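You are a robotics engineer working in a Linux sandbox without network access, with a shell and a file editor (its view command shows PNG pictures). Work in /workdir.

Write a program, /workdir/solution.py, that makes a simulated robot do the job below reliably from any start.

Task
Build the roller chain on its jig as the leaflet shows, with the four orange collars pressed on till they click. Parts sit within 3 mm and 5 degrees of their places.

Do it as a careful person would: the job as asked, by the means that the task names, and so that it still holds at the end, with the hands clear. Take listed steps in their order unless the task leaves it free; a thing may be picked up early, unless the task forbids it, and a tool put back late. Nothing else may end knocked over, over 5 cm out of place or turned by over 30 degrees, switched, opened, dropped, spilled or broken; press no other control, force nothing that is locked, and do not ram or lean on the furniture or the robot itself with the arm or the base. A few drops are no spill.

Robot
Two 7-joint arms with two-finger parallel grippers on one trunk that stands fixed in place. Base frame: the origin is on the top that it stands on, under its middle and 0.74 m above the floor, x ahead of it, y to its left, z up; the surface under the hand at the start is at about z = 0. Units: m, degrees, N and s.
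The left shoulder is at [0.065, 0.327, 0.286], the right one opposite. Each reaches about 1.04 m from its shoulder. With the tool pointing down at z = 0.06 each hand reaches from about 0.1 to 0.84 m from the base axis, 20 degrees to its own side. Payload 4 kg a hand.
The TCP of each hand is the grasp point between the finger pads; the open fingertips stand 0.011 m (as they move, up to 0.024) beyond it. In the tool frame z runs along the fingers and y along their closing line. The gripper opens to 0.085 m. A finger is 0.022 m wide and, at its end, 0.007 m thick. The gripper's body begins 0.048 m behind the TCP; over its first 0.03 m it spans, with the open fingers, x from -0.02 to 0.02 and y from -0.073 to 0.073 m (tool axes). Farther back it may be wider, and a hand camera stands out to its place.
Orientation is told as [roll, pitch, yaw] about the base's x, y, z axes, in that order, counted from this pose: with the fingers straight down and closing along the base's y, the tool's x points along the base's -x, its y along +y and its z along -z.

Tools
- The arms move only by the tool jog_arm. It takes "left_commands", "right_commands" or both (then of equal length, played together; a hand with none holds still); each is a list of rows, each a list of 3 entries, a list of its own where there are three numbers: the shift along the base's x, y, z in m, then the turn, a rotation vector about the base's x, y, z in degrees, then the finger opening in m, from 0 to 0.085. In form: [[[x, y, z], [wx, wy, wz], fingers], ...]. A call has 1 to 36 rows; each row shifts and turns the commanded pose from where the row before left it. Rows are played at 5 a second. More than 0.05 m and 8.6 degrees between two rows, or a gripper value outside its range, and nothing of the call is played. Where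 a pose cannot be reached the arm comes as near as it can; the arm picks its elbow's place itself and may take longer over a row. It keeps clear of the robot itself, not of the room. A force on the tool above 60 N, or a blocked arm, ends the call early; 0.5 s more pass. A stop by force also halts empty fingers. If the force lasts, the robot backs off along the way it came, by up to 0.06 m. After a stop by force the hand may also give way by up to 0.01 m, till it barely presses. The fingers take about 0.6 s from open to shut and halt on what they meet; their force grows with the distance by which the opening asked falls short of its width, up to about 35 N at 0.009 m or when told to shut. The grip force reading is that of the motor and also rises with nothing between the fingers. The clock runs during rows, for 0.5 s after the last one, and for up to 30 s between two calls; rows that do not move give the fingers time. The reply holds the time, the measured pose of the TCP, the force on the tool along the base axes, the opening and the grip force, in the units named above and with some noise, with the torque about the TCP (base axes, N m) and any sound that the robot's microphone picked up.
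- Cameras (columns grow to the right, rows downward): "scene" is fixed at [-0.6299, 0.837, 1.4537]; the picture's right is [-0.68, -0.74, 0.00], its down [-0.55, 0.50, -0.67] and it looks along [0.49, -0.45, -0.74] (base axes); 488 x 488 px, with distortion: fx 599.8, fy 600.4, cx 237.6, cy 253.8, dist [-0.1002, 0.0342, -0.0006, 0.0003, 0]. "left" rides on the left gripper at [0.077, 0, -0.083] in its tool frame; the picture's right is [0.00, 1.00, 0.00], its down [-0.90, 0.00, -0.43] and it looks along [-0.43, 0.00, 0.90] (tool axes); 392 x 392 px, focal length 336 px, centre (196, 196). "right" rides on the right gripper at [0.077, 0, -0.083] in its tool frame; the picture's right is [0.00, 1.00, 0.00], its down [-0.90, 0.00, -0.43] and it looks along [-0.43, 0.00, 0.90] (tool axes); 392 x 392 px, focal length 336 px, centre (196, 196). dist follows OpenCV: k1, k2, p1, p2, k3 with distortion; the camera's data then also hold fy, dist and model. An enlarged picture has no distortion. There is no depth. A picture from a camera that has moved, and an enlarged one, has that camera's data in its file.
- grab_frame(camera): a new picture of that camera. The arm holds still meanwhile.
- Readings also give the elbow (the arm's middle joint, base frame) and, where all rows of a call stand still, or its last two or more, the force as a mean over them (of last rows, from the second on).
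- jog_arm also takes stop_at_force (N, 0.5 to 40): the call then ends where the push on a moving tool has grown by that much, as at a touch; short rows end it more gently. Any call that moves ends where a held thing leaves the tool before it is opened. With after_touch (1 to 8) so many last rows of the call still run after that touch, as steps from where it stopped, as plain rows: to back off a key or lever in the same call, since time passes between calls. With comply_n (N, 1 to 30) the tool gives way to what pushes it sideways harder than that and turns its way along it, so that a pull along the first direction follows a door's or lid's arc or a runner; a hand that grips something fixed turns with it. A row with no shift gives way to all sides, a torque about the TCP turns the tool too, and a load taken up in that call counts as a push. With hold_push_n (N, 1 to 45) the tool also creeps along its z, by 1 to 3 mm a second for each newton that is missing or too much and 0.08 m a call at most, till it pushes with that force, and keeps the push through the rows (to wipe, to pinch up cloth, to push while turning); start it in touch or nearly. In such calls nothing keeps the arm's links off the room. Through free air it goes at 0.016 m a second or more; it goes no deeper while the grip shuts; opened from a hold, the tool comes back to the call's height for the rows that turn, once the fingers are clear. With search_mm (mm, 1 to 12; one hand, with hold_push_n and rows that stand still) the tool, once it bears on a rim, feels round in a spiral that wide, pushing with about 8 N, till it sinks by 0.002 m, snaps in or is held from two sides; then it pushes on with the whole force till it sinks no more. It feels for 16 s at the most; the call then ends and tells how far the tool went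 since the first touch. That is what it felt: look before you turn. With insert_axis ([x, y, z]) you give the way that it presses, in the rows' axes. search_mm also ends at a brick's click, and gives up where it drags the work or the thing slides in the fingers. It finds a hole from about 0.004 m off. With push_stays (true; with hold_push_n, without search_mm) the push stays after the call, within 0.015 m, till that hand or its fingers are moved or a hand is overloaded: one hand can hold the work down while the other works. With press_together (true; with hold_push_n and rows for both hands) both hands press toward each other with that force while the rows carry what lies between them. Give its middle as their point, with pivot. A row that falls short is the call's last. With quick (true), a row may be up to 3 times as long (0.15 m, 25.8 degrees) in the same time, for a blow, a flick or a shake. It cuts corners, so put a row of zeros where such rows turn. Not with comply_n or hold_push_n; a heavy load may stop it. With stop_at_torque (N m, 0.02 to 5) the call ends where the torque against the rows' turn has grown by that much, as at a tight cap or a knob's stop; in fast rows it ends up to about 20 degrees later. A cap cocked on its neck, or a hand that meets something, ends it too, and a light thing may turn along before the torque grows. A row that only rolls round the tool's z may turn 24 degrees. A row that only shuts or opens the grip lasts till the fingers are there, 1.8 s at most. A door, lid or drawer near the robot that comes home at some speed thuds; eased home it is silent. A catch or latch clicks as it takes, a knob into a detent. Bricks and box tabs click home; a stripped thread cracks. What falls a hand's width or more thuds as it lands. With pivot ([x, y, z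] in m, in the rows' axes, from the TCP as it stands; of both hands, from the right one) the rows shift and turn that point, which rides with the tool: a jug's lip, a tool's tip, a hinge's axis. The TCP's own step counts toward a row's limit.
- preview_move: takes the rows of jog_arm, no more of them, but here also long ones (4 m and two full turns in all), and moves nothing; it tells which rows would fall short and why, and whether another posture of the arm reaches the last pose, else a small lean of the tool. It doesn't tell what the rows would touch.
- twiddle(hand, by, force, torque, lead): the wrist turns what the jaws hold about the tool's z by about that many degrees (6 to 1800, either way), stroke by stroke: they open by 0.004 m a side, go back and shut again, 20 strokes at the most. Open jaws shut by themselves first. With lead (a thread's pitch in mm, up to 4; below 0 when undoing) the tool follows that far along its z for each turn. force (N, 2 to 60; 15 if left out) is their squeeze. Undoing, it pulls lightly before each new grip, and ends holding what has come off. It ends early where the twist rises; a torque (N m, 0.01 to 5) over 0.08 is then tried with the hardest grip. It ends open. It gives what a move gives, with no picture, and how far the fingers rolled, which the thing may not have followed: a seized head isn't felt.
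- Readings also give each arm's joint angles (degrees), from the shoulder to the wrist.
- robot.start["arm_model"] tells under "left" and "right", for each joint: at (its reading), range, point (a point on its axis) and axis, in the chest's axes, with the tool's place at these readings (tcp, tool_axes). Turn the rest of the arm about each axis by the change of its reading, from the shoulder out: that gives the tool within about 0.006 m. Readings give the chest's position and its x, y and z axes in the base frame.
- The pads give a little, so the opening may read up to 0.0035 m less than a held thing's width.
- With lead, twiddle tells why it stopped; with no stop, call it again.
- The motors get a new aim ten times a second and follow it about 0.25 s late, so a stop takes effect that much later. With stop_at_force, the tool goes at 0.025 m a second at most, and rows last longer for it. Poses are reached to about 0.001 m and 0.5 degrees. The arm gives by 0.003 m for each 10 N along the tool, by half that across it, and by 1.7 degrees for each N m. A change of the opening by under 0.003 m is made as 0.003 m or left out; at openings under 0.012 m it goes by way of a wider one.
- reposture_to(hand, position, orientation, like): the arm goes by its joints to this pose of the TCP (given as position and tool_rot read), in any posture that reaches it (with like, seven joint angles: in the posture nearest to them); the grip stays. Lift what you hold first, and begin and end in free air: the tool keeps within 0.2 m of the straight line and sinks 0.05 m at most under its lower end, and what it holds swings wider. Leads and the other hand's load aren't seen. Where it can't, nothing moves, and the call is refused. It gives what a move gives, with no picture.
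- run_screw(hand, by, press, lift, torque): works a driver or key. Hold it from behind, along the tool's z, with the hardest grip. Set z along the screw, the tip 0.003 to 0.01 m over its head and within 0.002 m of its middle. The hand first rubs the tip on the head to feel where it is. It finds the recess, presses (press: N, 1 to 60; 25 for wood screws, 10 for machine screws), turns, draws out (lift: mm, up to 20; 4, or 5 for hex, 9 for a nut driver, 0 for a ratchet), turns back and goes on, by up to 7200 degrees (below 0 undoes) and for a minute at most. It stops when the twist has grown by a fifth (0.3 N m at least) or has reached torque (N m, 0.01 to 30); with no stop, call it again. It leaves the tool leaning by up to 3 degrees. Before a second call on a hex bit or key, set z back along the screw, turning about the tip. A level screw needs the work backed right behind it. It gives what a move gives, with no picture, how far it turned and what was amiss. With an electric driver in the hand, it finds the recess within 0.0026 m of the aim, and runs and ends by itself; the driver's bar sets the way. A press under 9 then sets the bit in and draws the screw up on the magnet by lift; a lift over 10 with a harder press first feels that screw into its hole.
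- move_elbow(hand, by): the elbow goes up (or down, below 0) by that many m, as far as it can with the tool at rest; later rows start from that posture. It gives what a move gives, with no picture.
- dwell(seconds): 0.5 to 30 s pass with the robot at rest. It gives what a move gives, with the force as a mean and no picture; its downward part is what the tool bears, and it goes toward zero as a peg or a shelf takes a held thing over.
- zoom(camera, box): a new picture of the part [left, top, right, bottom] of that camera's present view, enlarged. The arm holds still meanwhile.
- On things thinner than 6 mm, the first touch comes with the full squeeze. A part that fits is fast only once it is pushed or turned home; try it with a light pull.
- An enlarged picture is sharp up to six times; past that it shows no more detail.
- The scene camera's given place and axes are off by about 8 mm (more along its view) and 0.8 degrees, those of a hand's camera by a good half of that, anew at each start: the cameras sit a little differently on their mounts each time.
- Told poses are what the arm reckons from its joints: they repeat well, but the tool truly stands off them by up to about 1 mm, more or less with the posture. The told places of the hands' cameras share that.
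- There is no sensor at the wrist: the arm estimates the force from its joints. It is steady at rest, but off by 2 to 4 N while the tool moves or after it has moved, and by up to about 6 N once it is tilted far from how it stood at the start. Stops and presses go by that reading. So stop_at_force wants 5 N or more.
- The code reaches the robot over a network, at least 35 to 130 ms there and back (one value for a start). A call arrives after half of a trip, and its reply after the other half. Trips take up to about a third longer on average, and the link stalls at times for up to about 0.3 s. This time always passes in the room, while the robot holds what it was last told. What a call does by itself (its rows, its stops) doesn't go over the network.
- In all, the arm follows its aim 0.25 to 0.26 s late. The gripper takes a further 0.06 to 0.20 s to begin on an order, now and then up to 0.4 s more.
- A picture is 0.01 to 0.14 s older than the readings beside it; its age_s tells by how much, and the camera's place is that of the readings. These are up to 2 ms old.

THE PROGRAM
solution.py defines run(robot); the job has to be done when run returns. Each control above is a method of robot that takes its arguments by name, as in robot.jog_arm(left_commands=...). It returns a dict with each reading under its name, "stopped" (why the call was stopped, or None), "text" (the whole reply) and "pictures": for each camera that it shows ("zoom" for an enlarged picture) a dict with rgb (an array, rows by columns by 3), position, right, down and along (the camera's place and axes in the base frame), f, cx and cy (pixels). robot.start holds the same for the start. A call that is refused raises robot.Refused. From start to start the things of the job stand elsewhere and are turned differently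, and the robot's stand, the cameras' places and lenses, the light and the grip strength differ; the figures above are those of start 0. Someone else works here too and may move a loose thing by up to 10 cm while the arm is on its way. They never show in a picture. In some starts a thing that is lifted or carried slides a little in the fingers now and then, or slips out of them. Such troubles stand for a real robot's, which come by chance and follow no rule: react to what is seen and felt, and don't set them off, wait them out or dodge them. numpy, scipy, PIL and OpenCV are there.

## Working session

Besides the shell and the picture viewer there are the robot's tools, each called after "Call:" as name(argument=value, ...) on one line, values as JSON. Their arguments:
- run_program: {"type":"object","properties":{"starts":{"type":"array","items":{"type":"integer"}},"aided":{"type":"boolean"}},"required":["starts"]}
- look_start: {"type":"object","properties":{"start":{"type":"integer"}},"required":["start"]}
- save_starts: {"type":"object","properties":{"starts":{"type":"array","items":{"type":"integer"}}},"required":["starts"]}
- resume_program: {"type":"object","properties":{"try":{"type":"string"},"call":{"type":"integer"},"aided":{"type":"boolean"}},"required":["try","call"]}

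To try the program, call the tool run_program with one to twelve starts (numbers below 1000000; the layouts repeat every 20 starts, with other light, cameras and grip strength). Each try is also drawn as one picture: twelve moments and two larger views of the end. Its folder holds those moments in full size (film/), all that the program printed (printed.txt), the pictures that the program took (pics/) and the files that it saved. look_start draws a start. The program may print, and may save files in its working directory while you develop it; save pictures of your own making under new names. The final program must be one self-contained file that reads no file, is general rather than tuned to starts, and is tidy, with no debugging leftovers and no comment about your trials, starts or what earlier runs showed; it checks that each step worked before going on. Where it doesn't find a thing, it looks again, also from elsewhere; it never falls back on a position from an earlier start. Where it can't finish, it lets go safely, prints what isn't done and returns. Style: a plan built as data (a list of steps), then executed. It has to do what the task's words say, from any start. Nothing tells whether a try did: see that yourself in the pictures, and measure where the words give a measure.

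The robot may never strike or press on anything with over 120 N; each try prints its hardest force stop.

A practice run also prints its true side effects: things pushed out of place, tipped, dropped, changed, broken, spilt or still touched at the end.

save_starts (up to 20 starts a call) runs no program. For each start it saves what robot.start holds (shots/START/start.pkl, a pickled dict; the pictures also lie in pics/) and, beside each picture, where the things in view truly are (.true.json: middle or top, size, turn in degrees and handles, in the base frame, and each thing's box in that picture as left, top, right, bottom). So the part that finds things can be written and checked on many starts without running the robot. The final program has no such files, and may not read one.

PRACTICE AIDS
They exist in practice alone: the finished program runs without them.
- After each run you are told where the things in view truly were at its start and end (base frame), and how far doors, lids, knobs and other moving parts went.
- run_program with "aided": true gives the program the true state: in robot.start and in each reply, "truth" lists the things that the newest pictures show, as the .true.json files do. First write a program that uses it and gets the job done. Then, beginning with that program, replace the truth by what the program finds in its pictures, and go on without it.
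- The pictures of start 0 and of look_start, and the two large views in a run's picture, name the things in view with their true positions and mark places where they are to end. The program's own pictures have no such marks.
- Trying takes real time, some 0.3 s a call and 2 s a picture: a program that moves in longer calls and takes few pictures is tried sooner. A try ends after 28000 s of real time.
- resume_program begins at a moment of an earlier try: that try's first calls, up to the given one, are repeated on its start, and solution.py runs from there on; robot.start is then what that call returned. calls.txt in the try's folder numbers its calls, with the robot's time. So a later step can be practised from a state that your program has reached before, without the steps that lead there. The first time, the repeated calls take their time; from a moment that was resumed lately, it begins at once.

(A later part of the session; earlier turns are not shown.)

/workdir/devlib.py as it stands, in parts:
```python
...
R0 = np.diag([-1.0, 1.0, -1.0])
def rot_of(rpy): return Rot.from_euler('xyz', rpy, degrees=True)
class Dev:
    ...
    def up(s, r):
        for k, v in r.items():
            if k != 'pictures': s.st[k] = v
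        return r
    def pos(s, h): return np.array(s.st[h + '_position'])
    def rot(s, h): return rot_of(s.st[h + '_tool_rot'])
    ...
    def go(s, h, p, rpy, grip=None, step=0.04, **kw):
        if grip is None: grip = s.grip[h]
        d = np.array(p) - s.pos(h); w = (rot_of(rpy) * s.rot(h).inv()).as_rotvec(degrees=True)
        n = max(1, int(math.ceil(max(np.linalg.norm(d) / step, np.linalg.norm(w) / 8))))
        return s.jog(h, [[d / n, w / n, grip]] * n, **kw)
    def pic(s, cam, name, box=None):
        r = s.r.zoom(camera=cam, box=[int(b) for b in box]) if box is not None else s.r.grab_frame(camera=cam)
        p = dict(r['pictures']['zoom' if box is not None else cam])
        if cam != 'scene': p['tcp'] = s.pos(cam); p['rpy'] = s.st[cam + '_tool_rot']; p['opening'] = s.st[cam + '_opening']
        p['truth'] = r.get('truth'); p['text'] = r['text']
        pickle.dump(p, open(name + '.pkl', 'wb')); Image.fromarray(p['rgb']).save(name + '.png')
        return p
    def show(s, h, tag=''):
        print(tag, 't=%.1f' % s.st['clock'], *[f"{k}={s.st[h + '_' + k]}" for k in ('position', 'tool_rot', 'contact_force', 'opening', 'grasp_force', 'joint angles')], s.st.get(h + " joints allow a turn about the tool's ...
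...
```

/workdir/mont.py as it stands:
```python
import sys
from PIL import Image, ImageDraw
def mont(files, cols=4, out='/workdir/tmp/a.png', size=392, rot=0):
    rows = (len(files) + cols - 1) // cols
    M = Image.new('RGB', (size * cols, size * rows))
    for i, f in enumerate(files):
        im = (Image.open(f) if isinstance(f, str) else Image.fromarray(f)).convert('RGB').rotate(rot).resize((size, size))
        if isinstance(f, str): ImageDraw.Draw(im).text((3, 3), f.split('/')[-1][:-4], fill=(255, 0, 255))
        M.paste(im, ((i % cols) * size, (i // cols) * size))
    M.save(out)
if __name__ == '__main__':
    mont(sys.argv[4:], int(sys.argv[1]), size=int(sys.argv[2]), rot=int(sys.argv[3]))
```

View /workdir/tmp/a.png

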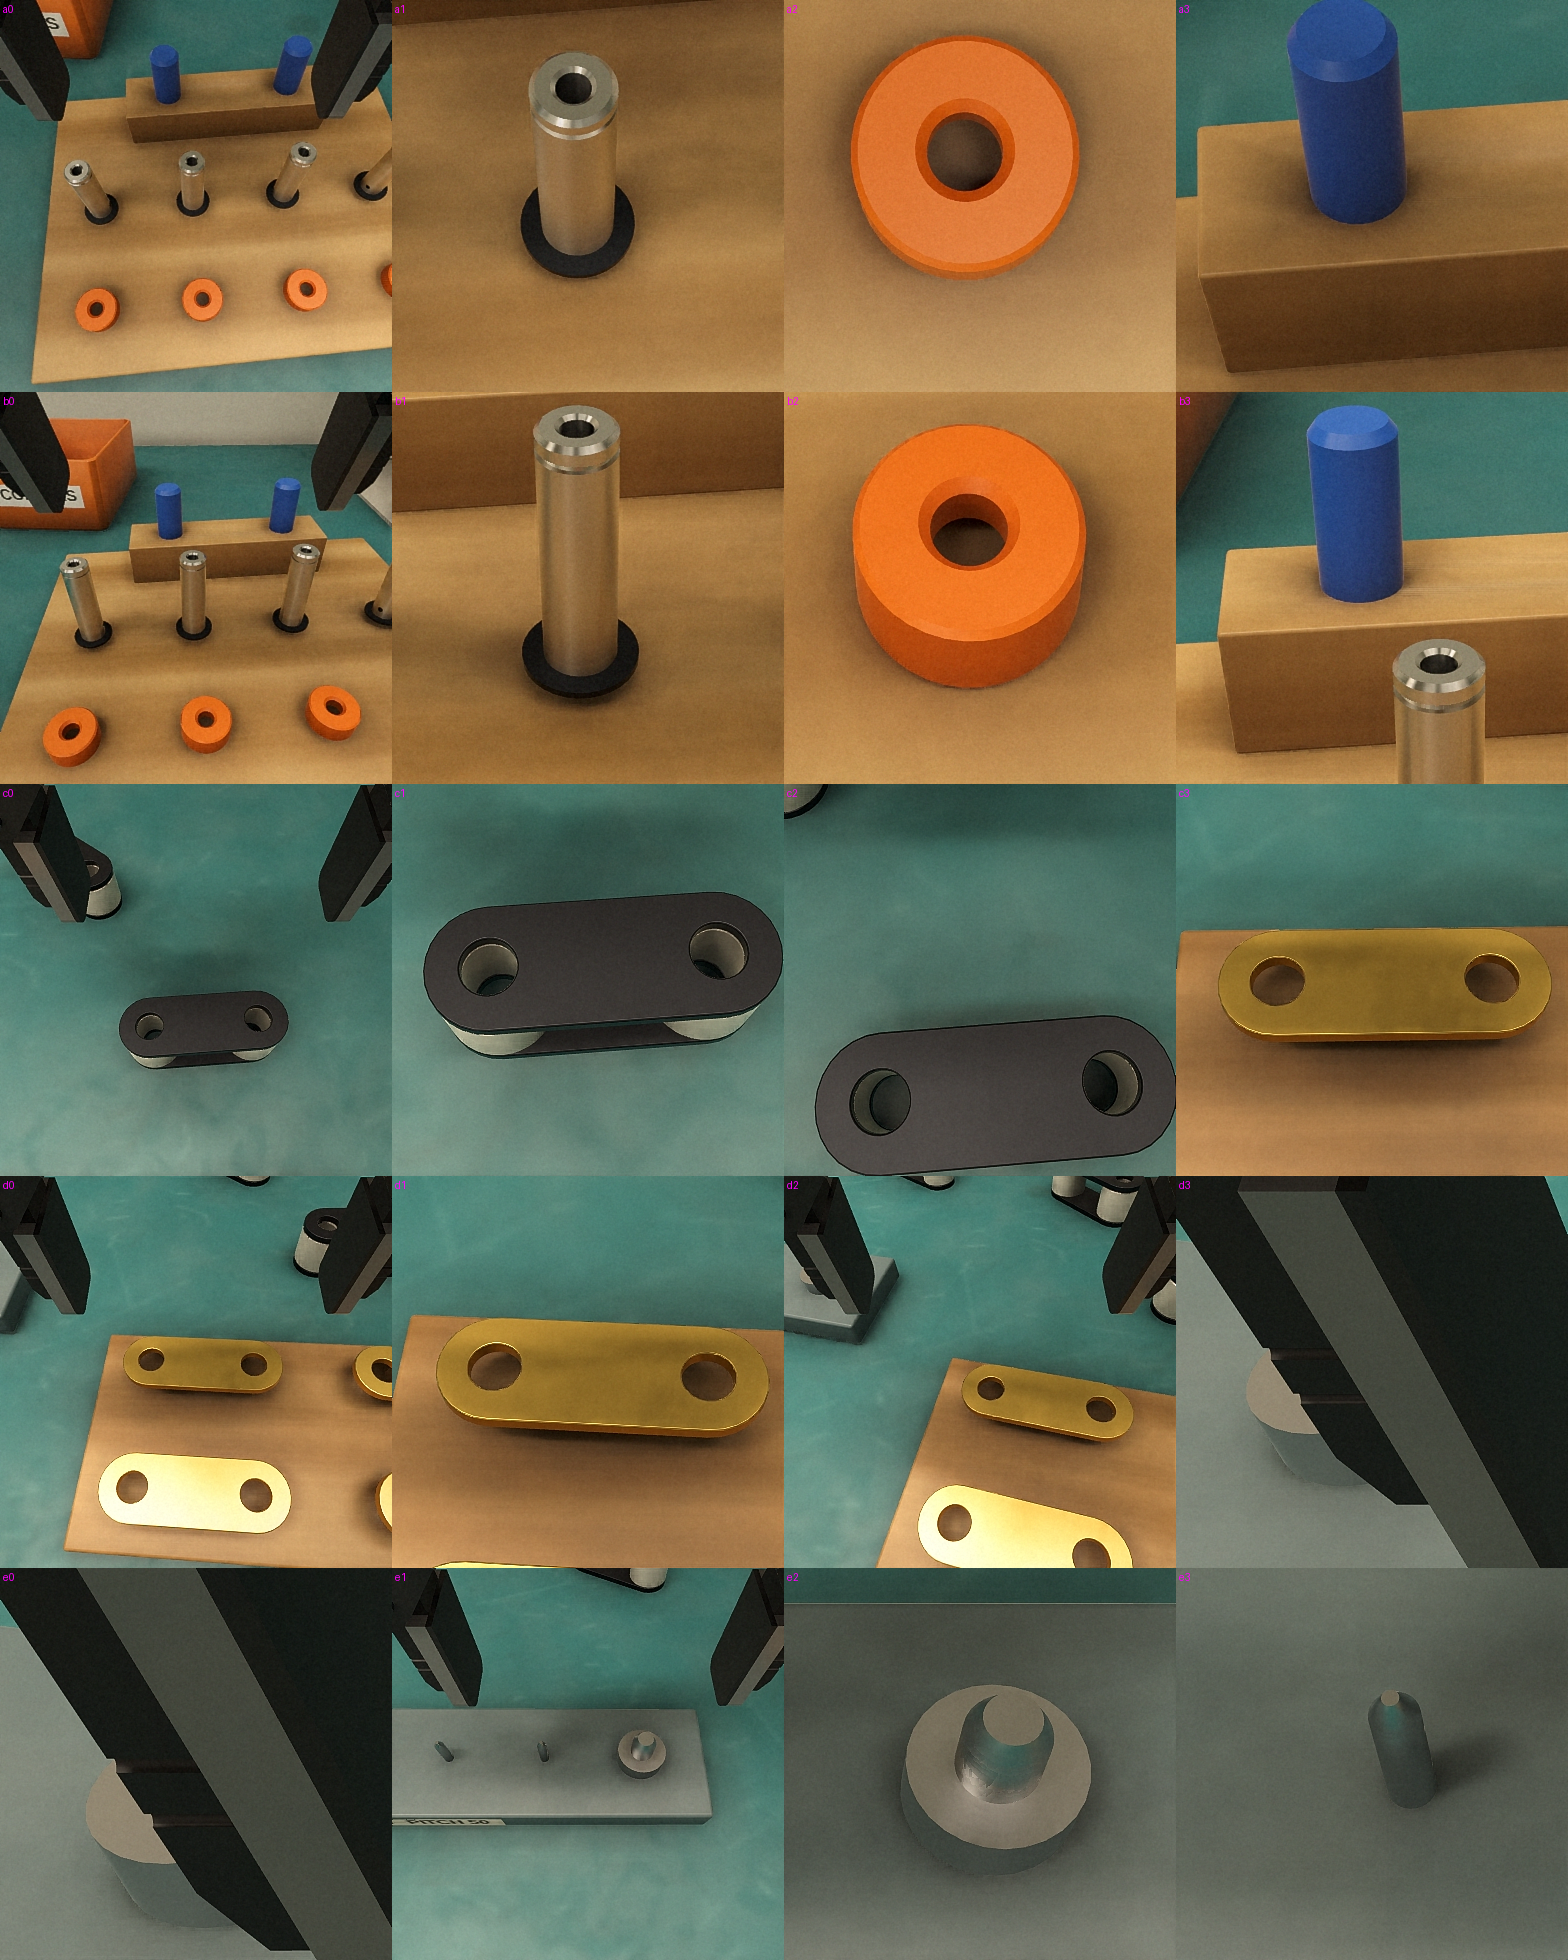

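```bash
cd /workdir; cat > kin.py <<'EOF'
import numpy as np, pickle
from scipy.spatial.transform import Rotation as Rot
def fk(m, q):
    R = np.eye(3); t = np.zeros(3); pts = []; axs = []
    for p, a, q0, qi in zip(m['point'], m['axis'], m['at'], q):
        p = np.array(p); a = np.array(a) / np.linalg.norm(a)
        pts.append(R @ p + t); axs.append(R @ a)
        Q = Rot.from_rotvec(a * np.radians(qi - q0)).as_matrix()
        t = R @ (p - Q @ p) + t; R = R @ Q
    return R @ np.array(m['tcp']) + t, R @ np.array(m['tool_axes']).T, np.array(pts), np.array(axs)
if __name__ == '__main__':
    np.set_printoptions(precision=4, suppress=True, linewidth=150)
    for s in (0, 3):
      st = pickle.load(open(f'shots/{s}/start.pkl', 'rb'))
      for h in ('left', 'right'):
        p, R, pts, axs = fk(st['arm_model'][h], [0] * 7)
        print(h, p, R.T.ravel()); 
        if s == 0: print(np.c_[pts, axs])
    for s in range(20):
      st = pickle.load(open(f'shots/{s}/start.pkl', 'rb'))
      print(s, st['left_joint angles'], st['right_joint angles'])
EOF
python3 kin.py
```

```text
left [0.0602 0.3287 1.0447] [-1.     -0.      0.0002  0.     -1.     -0.0001  0.0002 -0.0001  1.    ]
[[ 0.06    0.33   -0.1283  0.      0.     -1.    ]
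 [ 0.0601  0.3354  0.      0.      1.      0.    ]
 [ 0.0601  0.3418  0.2105  0.     -0.0001  1.    ]
 [ 0.06    0.3355  0.4208 -0.      1.      0.0001]
 [ 0.0601  0.329   0.6293  0.0001 -0.      1.    ]
 [ 0.0601  0.3289  0.7352 -0.      1.      0.    ]
 [ 0.0601  0.3287  0.9027  0.0002 -0.0001  1.    ]]
right [ 0.0599 -0.3287  1.0447] [-1.     -0.0001 -0.      0.0001 -1.      0.     -0.      0.      1.    ]
[[ 0.06   -0.33   -0.1283  0.      0.      1.    ]
 [ 0.06   -0.3354  0.     -0.      1.      0.    ]
 [ 0.0599 -0.3417  0.2104 -0.     -0.     -1.    ]
 [ 0.06   -0.3354  0.4207 -0.      1.     -0.    ]
 [ 0.0599 -0.329   0.6292  0.0001 -0.0001 -1.    ]
 [ 0.0599 -0.3288  0.7352 -0.0001  1.     -0.0001]
 [ 0.0599 -0.3287  0.9026  0.     -0.     -1.    ]]
left [0.06   0.3288 1.0447] [-1. -0. -0.  0. -1. -0. -0. -0.  1.]
right [ 0.0599 -0.3287  1.0447] [-1.      0.0001 -0.     -0.0001 -1.     -0.     -0.     -0.      1.    ]
0 [118.4, -42.0, 71.7, 93.4, 40.1, 99.5, 135.4] [32.4, 14.9, -11.4, 84.5, 3.0, 81.0, 136.0]
1 [-80.8, 5.1, 9.9, 96.7, -1.0, 78.3, -88.9] [47.1, 20.7, 0.9, 76.4, -0.4, 82.9, 133.8]
2 [-44.2, 27.0, 44.4, 79.5, -18.8, 80.9, -91.6] [55.5, 27.4, 5.5, 62.6, -2.4, 90.2, 129.4]
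3 [-0.4, 14.2, -30.6, 84.6, 7.2, 83.2, 149.7] [-21.1, 31.6, -55.5, 88.2, 26.6, 74.4, 142.3]
4 [-1.1, 14.1, -31.2, 85.5, 7.3, 82.4, 149.7] [-35.2, 20.2, -73.9, 89.1, 19.5, 85.3, 140.6]
5 [-79.7, 24.1, 13.6, 81.5, -5.9, 75.0, -86.0] [55.5, 27.3, 5.5, 62.5, -2.5, 90.3, 129.6]
6 [-84.9, 5.3, 5.4, 97.4, -0.5, 77.4, -89.5] [46.4, 21.0, -0.1, 79.2, 0.0, 79.6, 133.5]
7 [-5.3, 18.5, -40.8, 88.4, 12.2, 77.7, 143.3] [-20.1, 31.4, -55.7, 85.9, 26.3, 76.6, 142.2]
8 [-75.2, 25.4, 21.4, 83.9, -9.3, 72.5, -82.5] [46.1, 22.2, -0.1, 85.3, 0.1, 72.3, 133.6]
9 [-3.1, 23.1, -40.3, 95.8, 16.0, 67.0, 138.8] [-32.6, 22.9, -69.4, 100.5, 22.5, 72.4, 137.6]
10 [28.1, 19.8, 62.2, 93.8, -17.9, 77.3, -143.3] [44.4, 22.8, -3.2, 85.3, 1.3, 71.9, 132.3]
11 [-1.4, 17.5, -35.0, 88.8, 10.2, 76.9, 145.2] [-11.8, 17.7, -45.9, 91.8, 13.0, 75.9, 144.2]
12 [-6.1, 14.0, -32.7, 98.0, 8.1, 70.2, 151.4] [-11.2, 17.3, -45.6, 88.9, 12.4, 79.0, 144.6]
13 [2.1, 14.6, -27.9, 86.6, 6.9, 80.6, 149.5] [0.9, 22.3, -37.1, 91.3, 14.1, 71.1, 139.6]
14 [7.1, 19.9, -28.9, 85.9, 9.8, 76.8, 143.1] [-18.6, 15.2, -50.3, 90.1, 11.8, 80.2, 147.2]
15 [-16.2, 32.8, -51.5, 87.6, 26.5, 72.5, 141.1] [22.1, 11.8, -19.7, 88.4, 4.0, 80.7, 137.9]
16 [-7.7, 5.1, 25.4, 96.2, -2.2, 79.2, -146.6] [52.4, 27.4, 0.1, 64.0, 0.0, 88.7, 127.7]
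17 [-7.2, 21.6, -43.8, 94.8, 15.8, 69.8, 139.8] [-6.5, 18.9, -44.0, 84.6, 13.1, 81.8, 142.2]
18 [-41.4, 5.2, 34.0, 93.9, -3.0, 81.7, -104.3] [48.5, 24.7, 0.0, 81.9, 0.0, 73.4, 131.6]
19 [-58.3, 24.2, 21.0, 80.1, -8.7, 77.4, -100.5] [50.4, 21.6, 4.5, 73.5, -1.7, 84.9, 134.0]
```

```bash
cd /workdir; python3 mont.py 5 320 180 runs/005_start?/parts.png runs/006_start1?/parts.png
```

```text
(no output)
```

View /workdir/tmp/a.png

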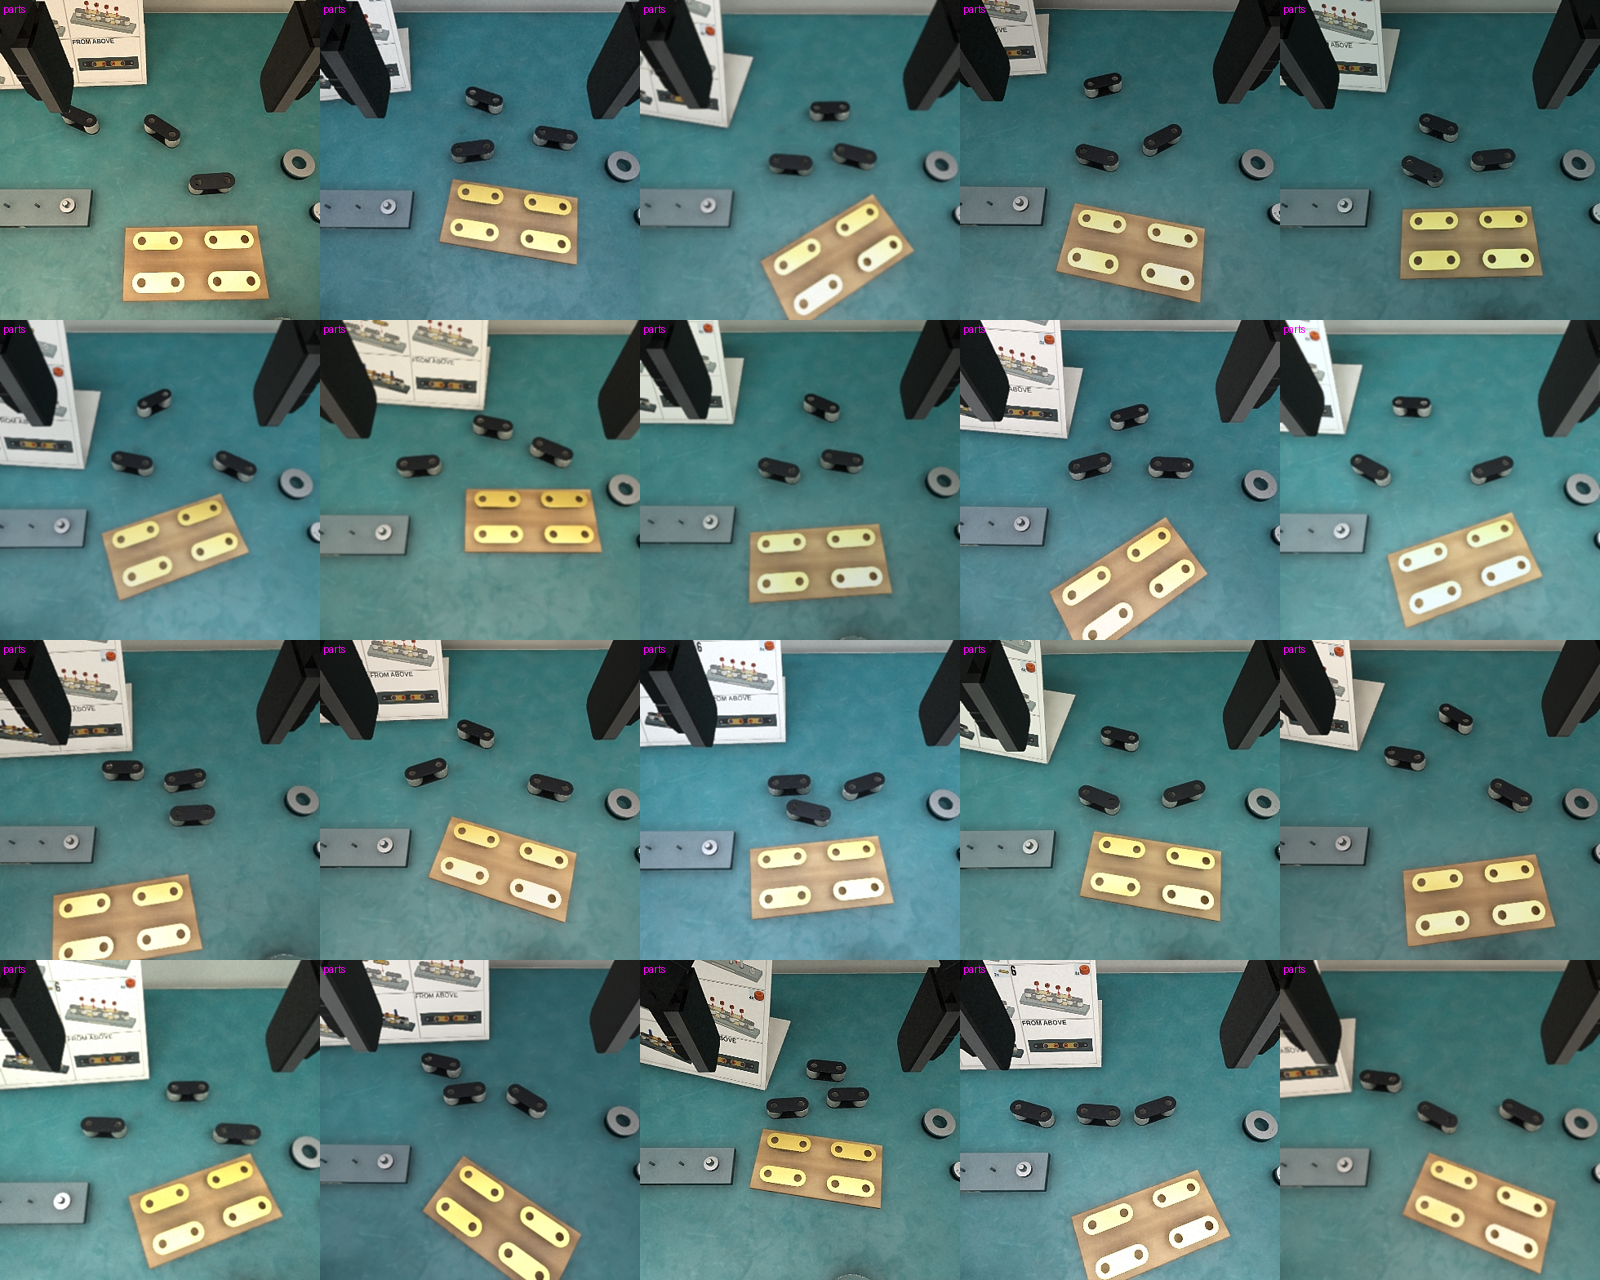

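```bash
cd /workdir; cat > k2.py <<'EOF'
SHOULDER = {'left': np.array([0.06, 0.33, 0.2858]), 'right': np.array([0.06, -0.33, 0.2858])}
L1, L2, L3 = 0.4208, 0.3144, 0.3095
def rz(a): c, s = math.cos(math.radians(a)), math.sin(math.radians(a)); return np.array([[c, -s, 0], [s, c, 0], [0, 0, 1.]])
def ry(a): c, s = math.cos(math.radians(a)), math.sin(math.radians(a)); return np.array([[c, 0, s], [0, 1., 0], [-s, 0, c]])
def toolR(yaw, lean): return rz(yaw) @ ry(lean) @ R0
def rpy_of(yaw, lean): return [0, lean, (yaw + 180) % 360 - 180]
def ik(h, p, R):
    w = np.array(p) - L3 * R[:, 2] - SHOULDER[h]; d = np.linalg.norm(w)
    az = math.degrees(math.atan2(w[1], w[0]))
    j4 = 180 - math.degrees(math.acos(np.clip((L1**2 + L2**2 - d * d) / (2 * L1 * L2), -1, 1)))
    j2 = 90 - math.degrees(math.asin(w[2] / d) + math.acos(np.clip((L1**2 + d * d - L2**2) / (2 * L1 * d), -1, 1)))
    M = (rz(az) @ ry(j2 + j4)).T @ R @ rz(180)
    j6 = math.degrees(math.acos(M[2, 2])); j5 = math.degrees(math.atan2(M[1, 2], M[0, 2])); j7 = math.degrees(math.atan2(M[2, 1], -M[2, 0]))
    s = 1 if h == 'left' else -1
    return [round(v, 1) for v in (-s * az, j2, 0, j4, s * j5, j6, s * j7)], round(d, 3)
def repo(d, h, p, yaw, lean=0):
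    like = ik(h, p, toolR(yaw, lean))[0]
    try: r = d.up(d.r.reposture_to(hand=h, position=list(p), orientation=rpy_of(yaw, lean), like=like))
    except d.r.Refused as e: print('REFUSED', e); return
    print('repo', h, like, d.st[h + '_joint angles'], d.pos(h), 't', d.st['clock'], r['stopped'])
def mv(d, h, p, yaw, lean=0, show=True, **kw):
    r = d.go(h, p, rpy_of(yaw, lean), **kw)
    if show: print(h, p, yaw, lean, 'ik', *ik(h, p, toolR(yaw, lean)), 'got', d.st[h + '_joint angles'], 'err', np.round((d.pos(h) - p) * 1000, 1), d.st[h + '_tool_rot'], 't', d.st['clock'])
    extra = [l for l in r['text'].split('\n') if not l.startswith(('left', 'right', 'chest', 'clock'))]
    if extra: print('   ', extra)
EOF
cat > body.py <<'EOF'
def run(robot):
    d = Dev(robot)
    repo(d, 'right', [0.33, -0.55, 0.33], -130)
    repo(d, 'left', [0.33, 0.1, 0.30], -270)
    mv(d, 'left', [0.25, -0.2, 0.15], -270)
    mv(d, 'left', [0.154, -0.266, 0.08], -270)
    for k in range(3): mv(d, 'left', [0.154, -0.266, 0.08], -270)
    d.up(robot.dwell(seconds=1)); d.show('left')
    d.pic('scene', 's0')
    mv(d, 'left', [0.169, -0.377, 0.08], -270, 10)
    d.pic('scene', 's1')
    r = robot.preview_move(left_commands=[[[-0.05, 0, 0], [0, 0, 0], 0.085]]); print(r)
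    r = robot.preview_move(left_commands=[[[0.05, 0, 0], [0, 0, 0], 0.085]]); print(r)
    r = robot.preview_move(left_commands=[[[0.0, 0, 0.1], [0, 0, 0], 0.085], [[0.0, -0.1, 0.0], [0, 0, 0], 0.085]]); print(r)
    mv(d, 'left', [0.112, -0.048, 0.08], -270, 0)
    d.pic('scene', 's2')
    mv(d, 'left', [0.27, 0.0, 0.14], -180, 0)
    mv(d, 'left', [0.27, 0.1, 0.14], -90, 0)
    mv(d, 'left', [0.27, 0.2, 0.09], -90, 15)
    mv(d, 'left', [0.31, 0.32, 0.12], -45, 15)
    mv(d, 'left', [0.27, 0.33, 0.10], -45, 15)
    mv(d, 'left', [0.27, 0.33, 0.10], -90, 15)
    mv(d, 'left', [0.27, 0.33, 0.10], -180, -12)
    mv(d, 'left', [0.30, 0.6, 0.2], -90, 0)
    mv(d, 'right', [0.33, -0.3, 0.2], -90)
    mv(d, 'right', [0.27, 0.0, 0.15], -90)
    mv(d, 'right', [0.27, 0.42, 0.1], -90, 15)
    d.pic('scene', 's3')
EOF
cat devlib.py k2.py body.py > solution.py
```

```text
(no output)
```

Call:
run_program(starts=[14])

```text
start 14: the program ran to its end; ended at 44 s after 28 calls; force stops 0; side effects: none; picture: runs/008_start14/film.png
truly, at the start (base frame, m): chain jig middle [0.27, 0.02, 0.019], turned -90.0 degrees; chain pin middle [0.353, 0.414, 0.034], turned -121.0 degrees; chain pin middle [0.327, 0.369, 0.034], turned -51.0 degrees; chain pin middle [0.301, 0.324, 0.034], turned 19.0 degrees; chain pin middle [0.274, 0.279, 0.034], turned 89.0 degrees; carrier peg middle [0.383, 0.346, 0.04], turned 59.0 degrees; carrier peg middle [0.348, 0.286, 0.04], turned 59.0 degrees; outer plate middle [0.154, -0.266, 0.022], turned -83.0 degrees; outer plate middle [0.169, -0.377, 0.022], turned -83.0 degrees; outer plate middle [0.213, -0.258, 0.022], turned -83.0 degrees; outer plate middle [0.228, -0.369, 0.022], turned -83.0 degrees; inner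 link middle [0.441, -0.193, 0.015], turned -102.0 degrees; inner link middle [0.363, -0.384, 0.015], turned -122.0 degrees; inner link middle [0.54, -0.291, 0.015], turned -127.0 degrees; snap collar middle [0.306, 0.442, 0.015], turned 59.0 degrees; snap collar middle [0.28, 0.397, 0.015], turned 59.0 degrees
truly, at the end (base frame, m): chain jig middle [0.27, 0.02, 0.019], turned -90.0 degrees; chain pin middle [0.353, 0.414, 0.034], turned -121.0 degrees; chain pin middle [0.327, 0.369, 0.034], turned -51.0 degrees; chain pin middle [0.301, 0.324, 0.034], turned 19.0 degrees; chain pin middle [0.274, 0.279, 0.034], turned 89.0 degrees; carrier peg middle [0.348, 0.286, 0.04], turned 59.0 degrees; outer plate middle [0.154, -0.266, 0.022], turned -83.0 degrees; outer plate middle [0.169, -0.377, 0.022], turned -83.0 degrees; outer plate middle [0.213, -0.258, 0.022], turned -83.0 degrees; outer plate middle [0.228, -0.369, 0.022], turned -83.0 degrees; inner link middle [0.441, -0.193, 0.015], turned -102.0 degrees; inner link middle [0.363, -0.384, 0.015], turned -122.0 degrees; snap collar middle [0.306, 0.442, 0.015], turned 59.0 degrees; snap collar middle [0.28, 0.397, 0.015], turned 59.0 degrees; snap collar middle [0.253, 0.352, 0.015], turned 59.0 degrees; snap collar middle [0.227, 0.307, 0.015], turned 59.0 degrees
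': {}}
{'stopped': None, 'text': 'left hand would fall short: row 1, 2 (row 1: the arm would meet the other arm; short by 0.094 m and 0.0 degrees; no clear posture reaches the last pose from here)', 'left hand would fall short': 'row 1, 2 (row 1: the arm would meet the other arm; short by 0.094 m and 0.0 degrees; no clear posture reaches the last pose from here)', 'pictures': {}}
left [0.112, -0.048, 0.08] -270 0 ik [82.2, 29.6, 0, 116.9, 0.0, 33.5, 7.8] 0.395 got [77.1, 51.6, -6.0, 67.7, 5.0, 59.7, 6.8] err [  51.1 -223.     6.3] [0.1, 1.3, 90.0] t 18.6
left [0.27, 0.0, 0.14] -180 0 ik [57.5, 23.6, 0, 111.3, 0.0, 45.1, -57.5] 0.424 got [71.2, 23.7, 18.9, 112.2, -10.7, 45.4, -46.2] err [0.3 1.1 0.1] [0.3, 0.0, 179.9] t 21.8
left [0.27, 0.1, 0.14] -90 0 ik [47.6, 15.3, 0, 125.1, 0.0, 39.6, -137.6] 0.352 got [83.4, 18.5, 45.6, 126.1, -20.3, 42.6, -114.3] err [-0.4 -0.8  0.4] [-0.4, -0.3, -89.7] t 24.8
left [0.27, 0.2, 0.09] -90 15 ik [45.0, 22.9, 0, 132.0, 17.6, 37.2, -150.2] 0.314 got [80.3, 28.4, 47.6, 133.1, -13.9, 36.7, -112.9] err [ 0.5  0.4 -0.2] [-0.1, 15.1, -90.1] t 26.1
left [0.31, 0.32, 0.12] -45 15 ik [12.3, 19.7, 0, 127.1, 11.1, 46.4, -155.9] 0.341 got [56.9, 29.4, 60.9, 128.3, -18.6, 49.0, -118.1] err [ 0.4  0.4 -0.1] [0.0, 15.5, -45.1] t 27.8
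left [0.27, 0.33, 0.1] -45 15 ik [12.0, 19.2, 0, 135.5, 13.0, 38.7, -158.1] 0.295 got [56.7, 27.9, 60.1, 137.0, -20.2, 40.7, -115.6] err [-0.5 -1.  -0.1] [-0.1, 14.9, -45.2] t 28.8
left [0.27, 0.33, 0.1] -90 15 ik [20.9, 15.2, 0, 143.5, 29.0, 30.0, -137.2] 0.252 got [62.9, 20.4, 54.2, 144.9, -4.4, 25.5, -96.3] err [ 0.6 -0.5 -0.7] [0.1, 14.8, -89.8] t 30.6
left [0.27, 0.33, 0.1] -180 -12 ik [-0.0, 18.7, 0, 135.0, -0.0, 38.4, -0.0] 0.298 got [0.8, 18.4, 1.6, 134.9, -0.8, 38.6, 1.7] err [0.3 0.  1.1] [0.3, -11.9, 179.7] t 33.6
left [0.3, 0.6, 0.2] -90 0 ik [-48.4, 14.6, 0, 111.1, 0.0, 54.3, -41.6] 0.425 got [-23.9, 15.9, 31.0, 111.7, -9.9, 55.3, -30.6] err [ 0.1  0.5 -1. ] [-0.2, -0.2, -89.7] t 36.7
right [0.33, -0.3, 0.2] -90 0 ik [6.3, 3.6, 0, 125.1, -0.0, 51.4, 83.7] 0.352 got [-18.5, 4.6, -26.4, 124.4, 2.8, 51.4, 80.7] err [0.1 0.6 0.4] [0.1, -0.1, -89.8] t 39.0
right [0.27, 0.0, 0.15] -90 0 ik [57.5, 22.6, 0, 110.5, -0.0, 46.9, 32.5] 0.428 got [34.7, 26.2, -31.1, 109.8, 17.8, 48.9, 15.1] err [-0.6 -0.3 -0.2] [0.1, -0.1, -89.9] t 41.3
right [0.27, 0.42, 0.1] -90 15 ik [72.6, 68.2, 0, 29.7, -4.8, 67.8, 18.7] 0.711 got [67.5, 70.6, -25.2, 27.5, 20.9, 69.8, 11.7] err [1.6 0.4 0. ] [0.0, 14.7, -90.1] t 44.1
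```

```bash
cd /workdir; cat runs/008_start14/printed.txt | cut -c1-700; python3 mont.py 4 400 0 runs/008_start14/s?.png
```

```text
repo right [-39.2, 5.6, 0, 96.4, -0.0, 78.0, 89.2] [-43.9, 5.9, -4.8, 96.1, 0.3, 78.2, 89.2] [ 0.3299 -0.5504  0.3299] t 3.6 None
repo left [40.4, 7.4, 0, 99.9, 0.0, 72.7, 49.6] [35.4, 7.5, -5.7, 99.8, 1.0, 72.6, 48.6] [0.3301 0.1    0.3002] t 9.1 None
left [0.25, -0.2, 0.15] -270 0 ik [70.3, 41.9, 0, 74.4, 0.0, 63.7, 19.7] 0.589 got [66.8, 42.4, -6.2, 74.0, 4.6, 64.1, 16.6] err [ 0.   0.1 -0.2] [0.1, -0.2, 90.0] t 11.4
left [0.154, -0.266, 0.08] -270 0 ik [81.0, 51.8, 0, 68.1, 0.0, 60.1, 9.0] 0.612 got [77.0, 50.9, -5.9, 69.0, 5.1, 60.3, 6.8] err [9.4 7.  7. ] [0.1, 0.0, 90.0] t 12.8
left [0.154, -0.266, 0.08] -270 0 ik [81.0, 51.8, 0, 68.1, 0.0, 60.1, 9.0] 0.612 got [76.9, 50.8, -5.9, 69.2, 5.0, 60.1, 6.9] err [9.5 7.2 7. ] [0.2, 0.1, 90.0] t 13.5
left [0.154, -0.266, 0.08] -270 0 ik [81.0, 51.8, 0, 68.1, 0.0, 60.1, 9.0] 0.612 got [76.9, 50.8, -5.9, 69.2, 5.0, 60.1, 6.9] err [9.5 7.2 7. ] [0.2, 0.1, 90.0] t 14.2
left [0.154, -0.266, 0.08] -270 0 ik [81.0, 51.8, 0, 68.1, 0.0, 60.1, 9.0] 0.612 got [76.9, 50.8, -5.9, 69.2, 5.0, 60.1, 6.9] err [9.5 7.2 7. ] [0.2, 0.1, 90.0] t 15.0
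 t=16.5 position=[0.1636, -0.2588, 0.087] tool_rot=[0.2, 0.1, 90.0] contact_force=[1.2, 0.5, 0.2] opening=0.0852 grasp_force=0.1 joint angles=[76.9, 50.8, -5.9, 69.2, 5.0, 60.1, 6.9] [0.0, -10.0]
left [0.169, -0.377, 0.08] -270 10 ik [80.5, 60.6, 0, 49.3, -1.9, 60.2, 10.3] 0.67 got [77.0, 51.9, -6.0, 66.9, 5.0, 60.2, 6.9] err [ -4.7 104.1   6.3] [0.2, 1.2, 90.0] t 17.5
{'stopped': None, 'text': 'left hand would fall short: row 1 (row 1: the arm would meet the other arm; short by 0.05 m and 0.0 degrees; no clear posture reaches the last pose from here)', 'left hand would fall short': 'row 1 (row 1: the arm would meet the other arm; short by 0.05 m and 0.0 degrees; no clear posture reaches the last pose from here)', 'pictures': {}}
{'stopped': None, 'text': 'every row is in reach', 'every row is in reach': '', 'pictures': {}}
{'stopped': None, 'text': 'left hand would fall short: row 1, 2 (row 1: the arm would meet the other arm; short by 0.094 m and 0.0 degrees; no clear posture reaches the last pose from here)', 'left hand would fall short': 'row 1, 2 (row 1: the arm would meet the other arm; short by 0.094 m and 0.0 degrees; no clear posture reaches the last pose from here)', 'pictures': {}}
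left [0.112, -0.048, 0.08] -270 0 ik [82.2, 29.6, 0, 116.9, 0.0, 33.5, 7.8] 0.395 got [77.1, 51.6, -6.0, 67.7, 5.0, 59.7, 6.8] err [  51.1 -223.     6.3] [0.1, 1.3, 90.0] t 18.6
left [0.27, 0.0, 0.14] -180 0 ik [57.5, 23.6, 0, 111.3, 0.0, 45.1, -57.5] 0.424 got [71.2, 23.7, 18.9, 112.2, -10.7, 45.4, -46.2] err [0.3 1.1 0.1] [0.3, 0.0, 179.9] t 21.8
left [0.27, 0.1, 0.14] -90 0 ik [47.6, 15.3, 0, 125.1, 0.0, 39.6, -137.6] 0.352 got [83.4, 18.5, 45.6, 126.1, -20.3, 42.6, -114.3] err [-0.4 -0.8  0.4] [-0.4, -0.3, -89.7] t 24.8
left [0.27, 0.2, 0.09] -90 15 ik [45.0, 22.9, 0, 132.0, 17.6, 37.2, -150.2] 0.314 got [80.3, 28.4, 47.6, 133.1, -13.9, 36.7, -112.9] err [ 0.5  0.4 -0.2] [-0.1, 15.1, -90.1] t 26.1
left [0.31, 0.32, 0.12] -45 15 ik [12.3, 19.7, 0, 127.1, 11.1, 46.4, -155.9] 0.341 got [56.9, 29.4, 60.9, 128.3, -18.6, 49.0, -118.1] err [ 0.4  0.4 -0.1] [0.0, 15.5, -45.1] t 27.8
left [0.27, 0.33, 0.1] -45 15 ik [12.0, 19.2, 0, 135.5, 13.0, 38.7, -158.1] 0.295 got [56.7, 27.9, 60.1, 137.0, -20.2, 40.7, -115.6] err [-0.5 -1.  -0.1] [-0.1, 14.9, -45.2] t 28.8
left [0.27, 0.33, 0.1] -90 15 ik [20.9, 15.2, 0, 143.5, 29.0, 30.0, -137.2] 0.252 got [62.9, 20.4, 54.2, 144.9, -4.4, 25.5, -96.3] err [ 0.6 -0.5 -0.7] [0.1, 14.8, -89.8] t 30.6
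left [0.27, 0.33, 0.1] -180 -12 ik [-0.0, 18.7, 0, 135.0, -0.0, 38.4, -0.0] 0.298 got [0.8, 18.4, 1.6, 134.9, -0.8, 38.6, 1.7] err [0.3 0.  1.1] [0.3, -11.9, 179.7] t 33.6
left [0.3, 0.6, 0.2] -90 0 ik [-48.4, 14.6, 0, 111.1, 0.0, 54.3, -41.6] 0.425 got [-23.9, 15.9, 31.0, 111.7, -9.9, 55.3, -30.6] err [ 0.1  0.5 -1. ] [-0.2, -0.2, -89.7] t 36.7
right [0.33, -0.3, 0.2] -90 0 ik [6.3, 3.6, 0, 125.1, -0.0, 51.4, 83.7] 0.352 got [-18.5, 4.6, -26.4, 124.4, 2.8, 51.4, 80.7] err [0.1 0.6 0.4] [0.1, -0.1, -89.8] t 39.0
right [0.27, 0.0, 0.15] -90 0 ik [57.5, 22.6, 0, 110.5, -0.0, 46.9, 32.5] 0.428 got [34.7, 26.2, -31.1, 109.8, 17.8, 48.9, 15.1] err [-0.6 -0.3 -0.2] [0.1, -0.1, -89.9] t 41.3
right [0.27, 0.42, 0.1] -90 15 ik [72.6, 68.2, 0, 29.7, -4.8, 67.8, 18.7] 0.711 got [67.5, 70.6, -25.2, 27.5, 20.9, 69.8, 11.7] err [1.6 0.4 0. ] [0.0, 14.7, -90.1] t 44.1
```

View /workdir/tmp/a.png

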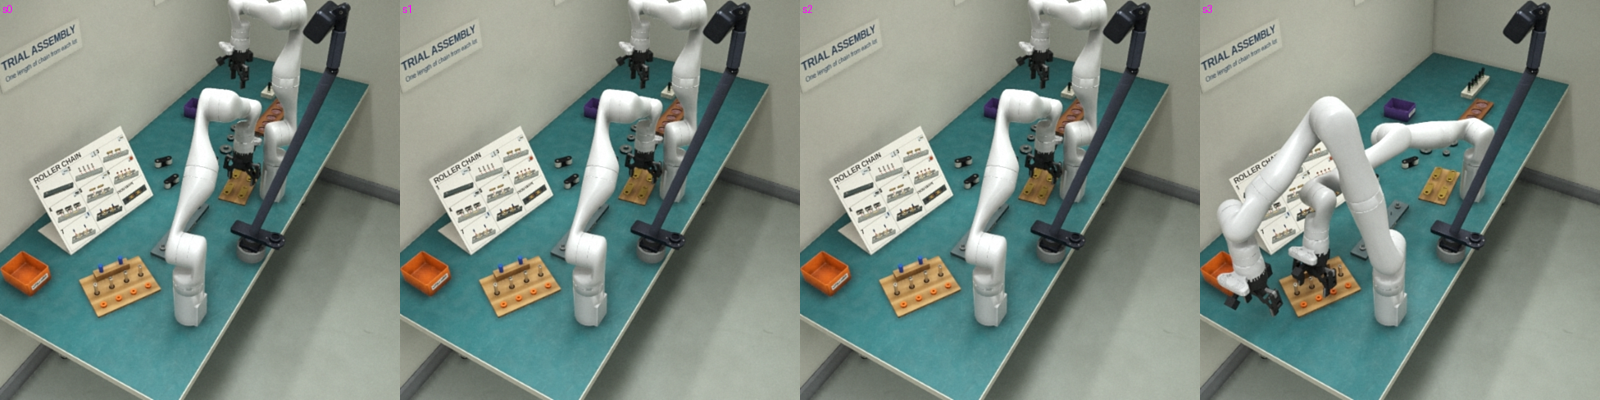

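```bash
cd /workdir; python3 - <<'EOF'
import pickle, glob, json
L={}
for i in range(20):
    d=(glob.glob(f'runs/005_start{i}')+glob.glob(f'runs/006_start{i}'))[0]
    T={}
    for n in ('board','leaf','parts'):
        for t in pickle.load(open(f'{d}/{n}.pkl','rb'))['truth']: T[(t['name'],tuple(t['centre']))]=t
    for c in ['scene','left','right']:
        for t in json.load(open(f'shots/{i}/pics/000_{c}.true.json'))['things']: T[(t['name'],tuple(t['centre']))]=t
    L[i]={}
    for (n,c),t in T.items(): L[i].setdefault(n,[]).append((c[0],c[1],t['yaw']))
json.dump(L,open('layouts.json','w'))
print([[len(v) for v in L[i].values()] for i in L][:3])
P=[(i,*p) for i in L for p in L[i]['outer plate'] if ((p[0]-.06)**2+(p[1]+.33)**2)**.5<0.2]
print(len(P))
open('plates_near.py','w').write('PL='+repr(P)+'\n')
EOF
cat > body.py <<'EOF'
def rows_to(d, h, way, grip):
    p, R = d.pos(h), d.rot(h); rows = []
    for q, yaw, lean in way:
        Rq = rot_of([0, lean, yaw]); rows.append([list(map(float, np.array(q) - p)), list(map(float, (Rq * R.inv()).as_rotvec(degrees=True))), grip]); p, R = np.array(q), Rq
    return rows
def run(robot):
    d = Dev(robot)
    repo(d, 'left', [0.33, 0.55, 0.33], -90)
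    repo(d, 'right', [0.36, -0.33, 0.2], -180)
    d.go('right', [0.36, -0.33, 0.2], [0, 0, 180], grip=0.045)
    for s, x, y, a in PL:
        out = []
        for side in (1, -1):
            for cam in (1, -1):
                dirn = a if side == 1 else a + 180
                yaw = dirn if cam == 1 else dirn + 180
                yaw = yaw % 360 - 360
                for lean in range(0, 56, 2):
                    R = toolR(yaw, cam * lean); p = np.array([x, y, 0.022]) - 0.018 * R[:, 2]
                    q, dd = ik('right', p, R)
                    if dd > 0.252: break
                else: continue
                rad = np.array([x - .06, y + .33, 0]); rad /= np.linalg.norm(rad)
                way = [([0.36, -0.33, 0.2], -180 + (yaw + 180) * k / 3, 0) for k in (1, 2, 3)]
                way += [(p + [0, 0, .08] + rad * 0.1, yaw, cam * lean), (p + [0, 0, .08], yaw, cam * lean), (p, yaw, cam * lean)]
                t = robot.preview_move(right_commands=rows_to(d, 'right', way, 0.045))['text']
                out.append(f"{'-y' if side == 1 else '+y'} {cam * lean}: " + ('OK' if t.startswith('every') else t[29:].replace('the arm would meet ', '').replace('degrees', '').replace('reaches the last pose', '')))
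        print(s, round(x - .06, 3), round(y + .33, 3), a, ' | '.join(out))
    print('\n' * 1500)
EOF
cat devlib.py k2.py plates_near.py body.py > solution.py
```

```text
[[1, 4, 2, 4, 3, 2], [1, 4, 2, 4, 3, 2], [1, 4, 2, 4, 3, 4]]
31
```

Call:
run_program(starts=[14])

```text
start 14: the program ran to its end; ended at 24 s after 103 calls; force stops 0; side effects: none; picture: runs/009_start14/film.png
truly, at the start (base frame, m): chain jig middle [0.27, 0.02, 0.019], turned -90.0 degrees; chain pin middle [0.353, 0.414, 0.034], turned -121.0 degrees; chain pin middle [0.327, 0.369, 0.034], turned -51.0 degrees; chain pin middle [0.301, 0.324, 0.034], turned 19.0 degrees; chain pin middle [0.274, 0.279, 0.034], turned 89.0 degrees; carrier peg middle [0.383, 0.346, 0.04], turned 59.0 degrees; carrier peg middle [0.348, 0.286, 0.04], turned 59.0 degrees; outer plate middle [0.154, -0.266, 0.022], turned -83.0 degrees; outer plate middle [0.169, -0.377, 0.022], turned -83.0 degrees; outer plate middle [0.213, -0.258, 0.022], turned -83.0 degrees; outer plate middle [0.228, -0.369, 0.022], turned -83.0 degrees; inner link middle [0.441, -0.193, 0.015], turned -102.0 degrees; inner link middle [0.363, -0.384, 0.015], turned -122.0 degrees; inner link middle [0.54, -0.291, 0.015], turned -127.0 degrees; snap collar middle [0.306, 0.442, 0.015], turned 59.0 degrees; snap collar middle [0.28, 0.397, 0.015], turned 59.0 degrees
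truly, at the end (base frame, m): chain jig middle [0.27, 0.02, 0.019], turned -90.0 degrees; chain pin middle [0.353, 0.414, 0.034], turned -121.0 degrees; chain pin middle [0.327, 0.369, 0.034], turned -51.0 degrees; chain pin middle [0.301, 0.324, 0.034], turned 19.0 degrees; chain pin middle [0.274, 0.279, 0.034], turned 89.0 degrees; carrier peg middle [0.383, 0.346, 0.04], turned 59.0 degrees; carrier peg middle [0.348, 0.286, 0.04], turned 59.0 degrees; outer plate middle [0.154, -0.266, 0.022], turned -83.0 degrees; outer plate middle [0.169, -0.377, 0.022], turned -83.0 degrees; outer plate middle [0.213, -0.258, 0.022], turned -83.0 degrees; outer plate middle [0.228, -0.369, 0.022], turned -83.0 degrees; inner link middle [0.441, -0.193, 0.015], turned -102.0 degrees; inner link middle [0.363, -0.384, 0.015], turned -122.0 degrees; inner link middle [0.54, -0.291, 0.015], turned -127.0 degrees; snap collar middle [0.306, 0.442, 0.015], turned 59.0 degrees; snap collar middle [0.28, 0.397, 0.015], turned 59.0 degrees
38: OK | +y 24: OK | +y -24: OK
10 0.068 0.171 -81.0 +y 14: OK | +y -14: OK
11 0.171 0.096 -107.0 +y 12: OK | +y -12: OK
11 0.137 -0.011 -107.0 -y 48: OK | -y -48: OK | +y 36: OK | +y -36: OK
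11 0.195 -0.028 -107.0 -y 36: OK | -y -36: OK | +y 24: OK | +y -24: OK
12 0.133 0.101 -84.0 +y 22: OK | +y -22: OK
12 0.144 -0.01 -84.0 -y 36: OK | -y -36: OK | +y 46: OK | +y -46: OK
13 0.149 0.085 -100.0 +y 18: OK | +y -18: OK
13 0.13 -0.025 -100.0 -y 42: OK | -y -42: OK | +y 42: OK | +y -42: OK
13 0.189 -0.035 -100.0 -y 30: OK | -y -30: OK | +y 32: OK | +y -32: OK
14 0.094 0.064 -83.0 +y 34: OK | +y -34: OK
14 0.109 -0.047 -83.0 -y 32: OK | -y -32: OK
14 0.153 0.072 -83.0 -y 48: OK | -y -48: OK | +y 26: OK | +y -26: OK
14 0.168 -0.039 -83.0 -y 24: OK | -y -24: OK | +y 50: OK | +y -50: OK
15 0.107 0.097 -71.0 -y 54: OK | -y -54: OK | +y 30: OK | +y -30: OK
15 0.144 -0.009 -71.0 -y 30: OK | -y -30: OK | +y 54: OK | +y -54: OK
17 0.172 -0.007 -99.0 -y 40: OK | -y -40: OK | +y 32: OK | +y -32: OK
```

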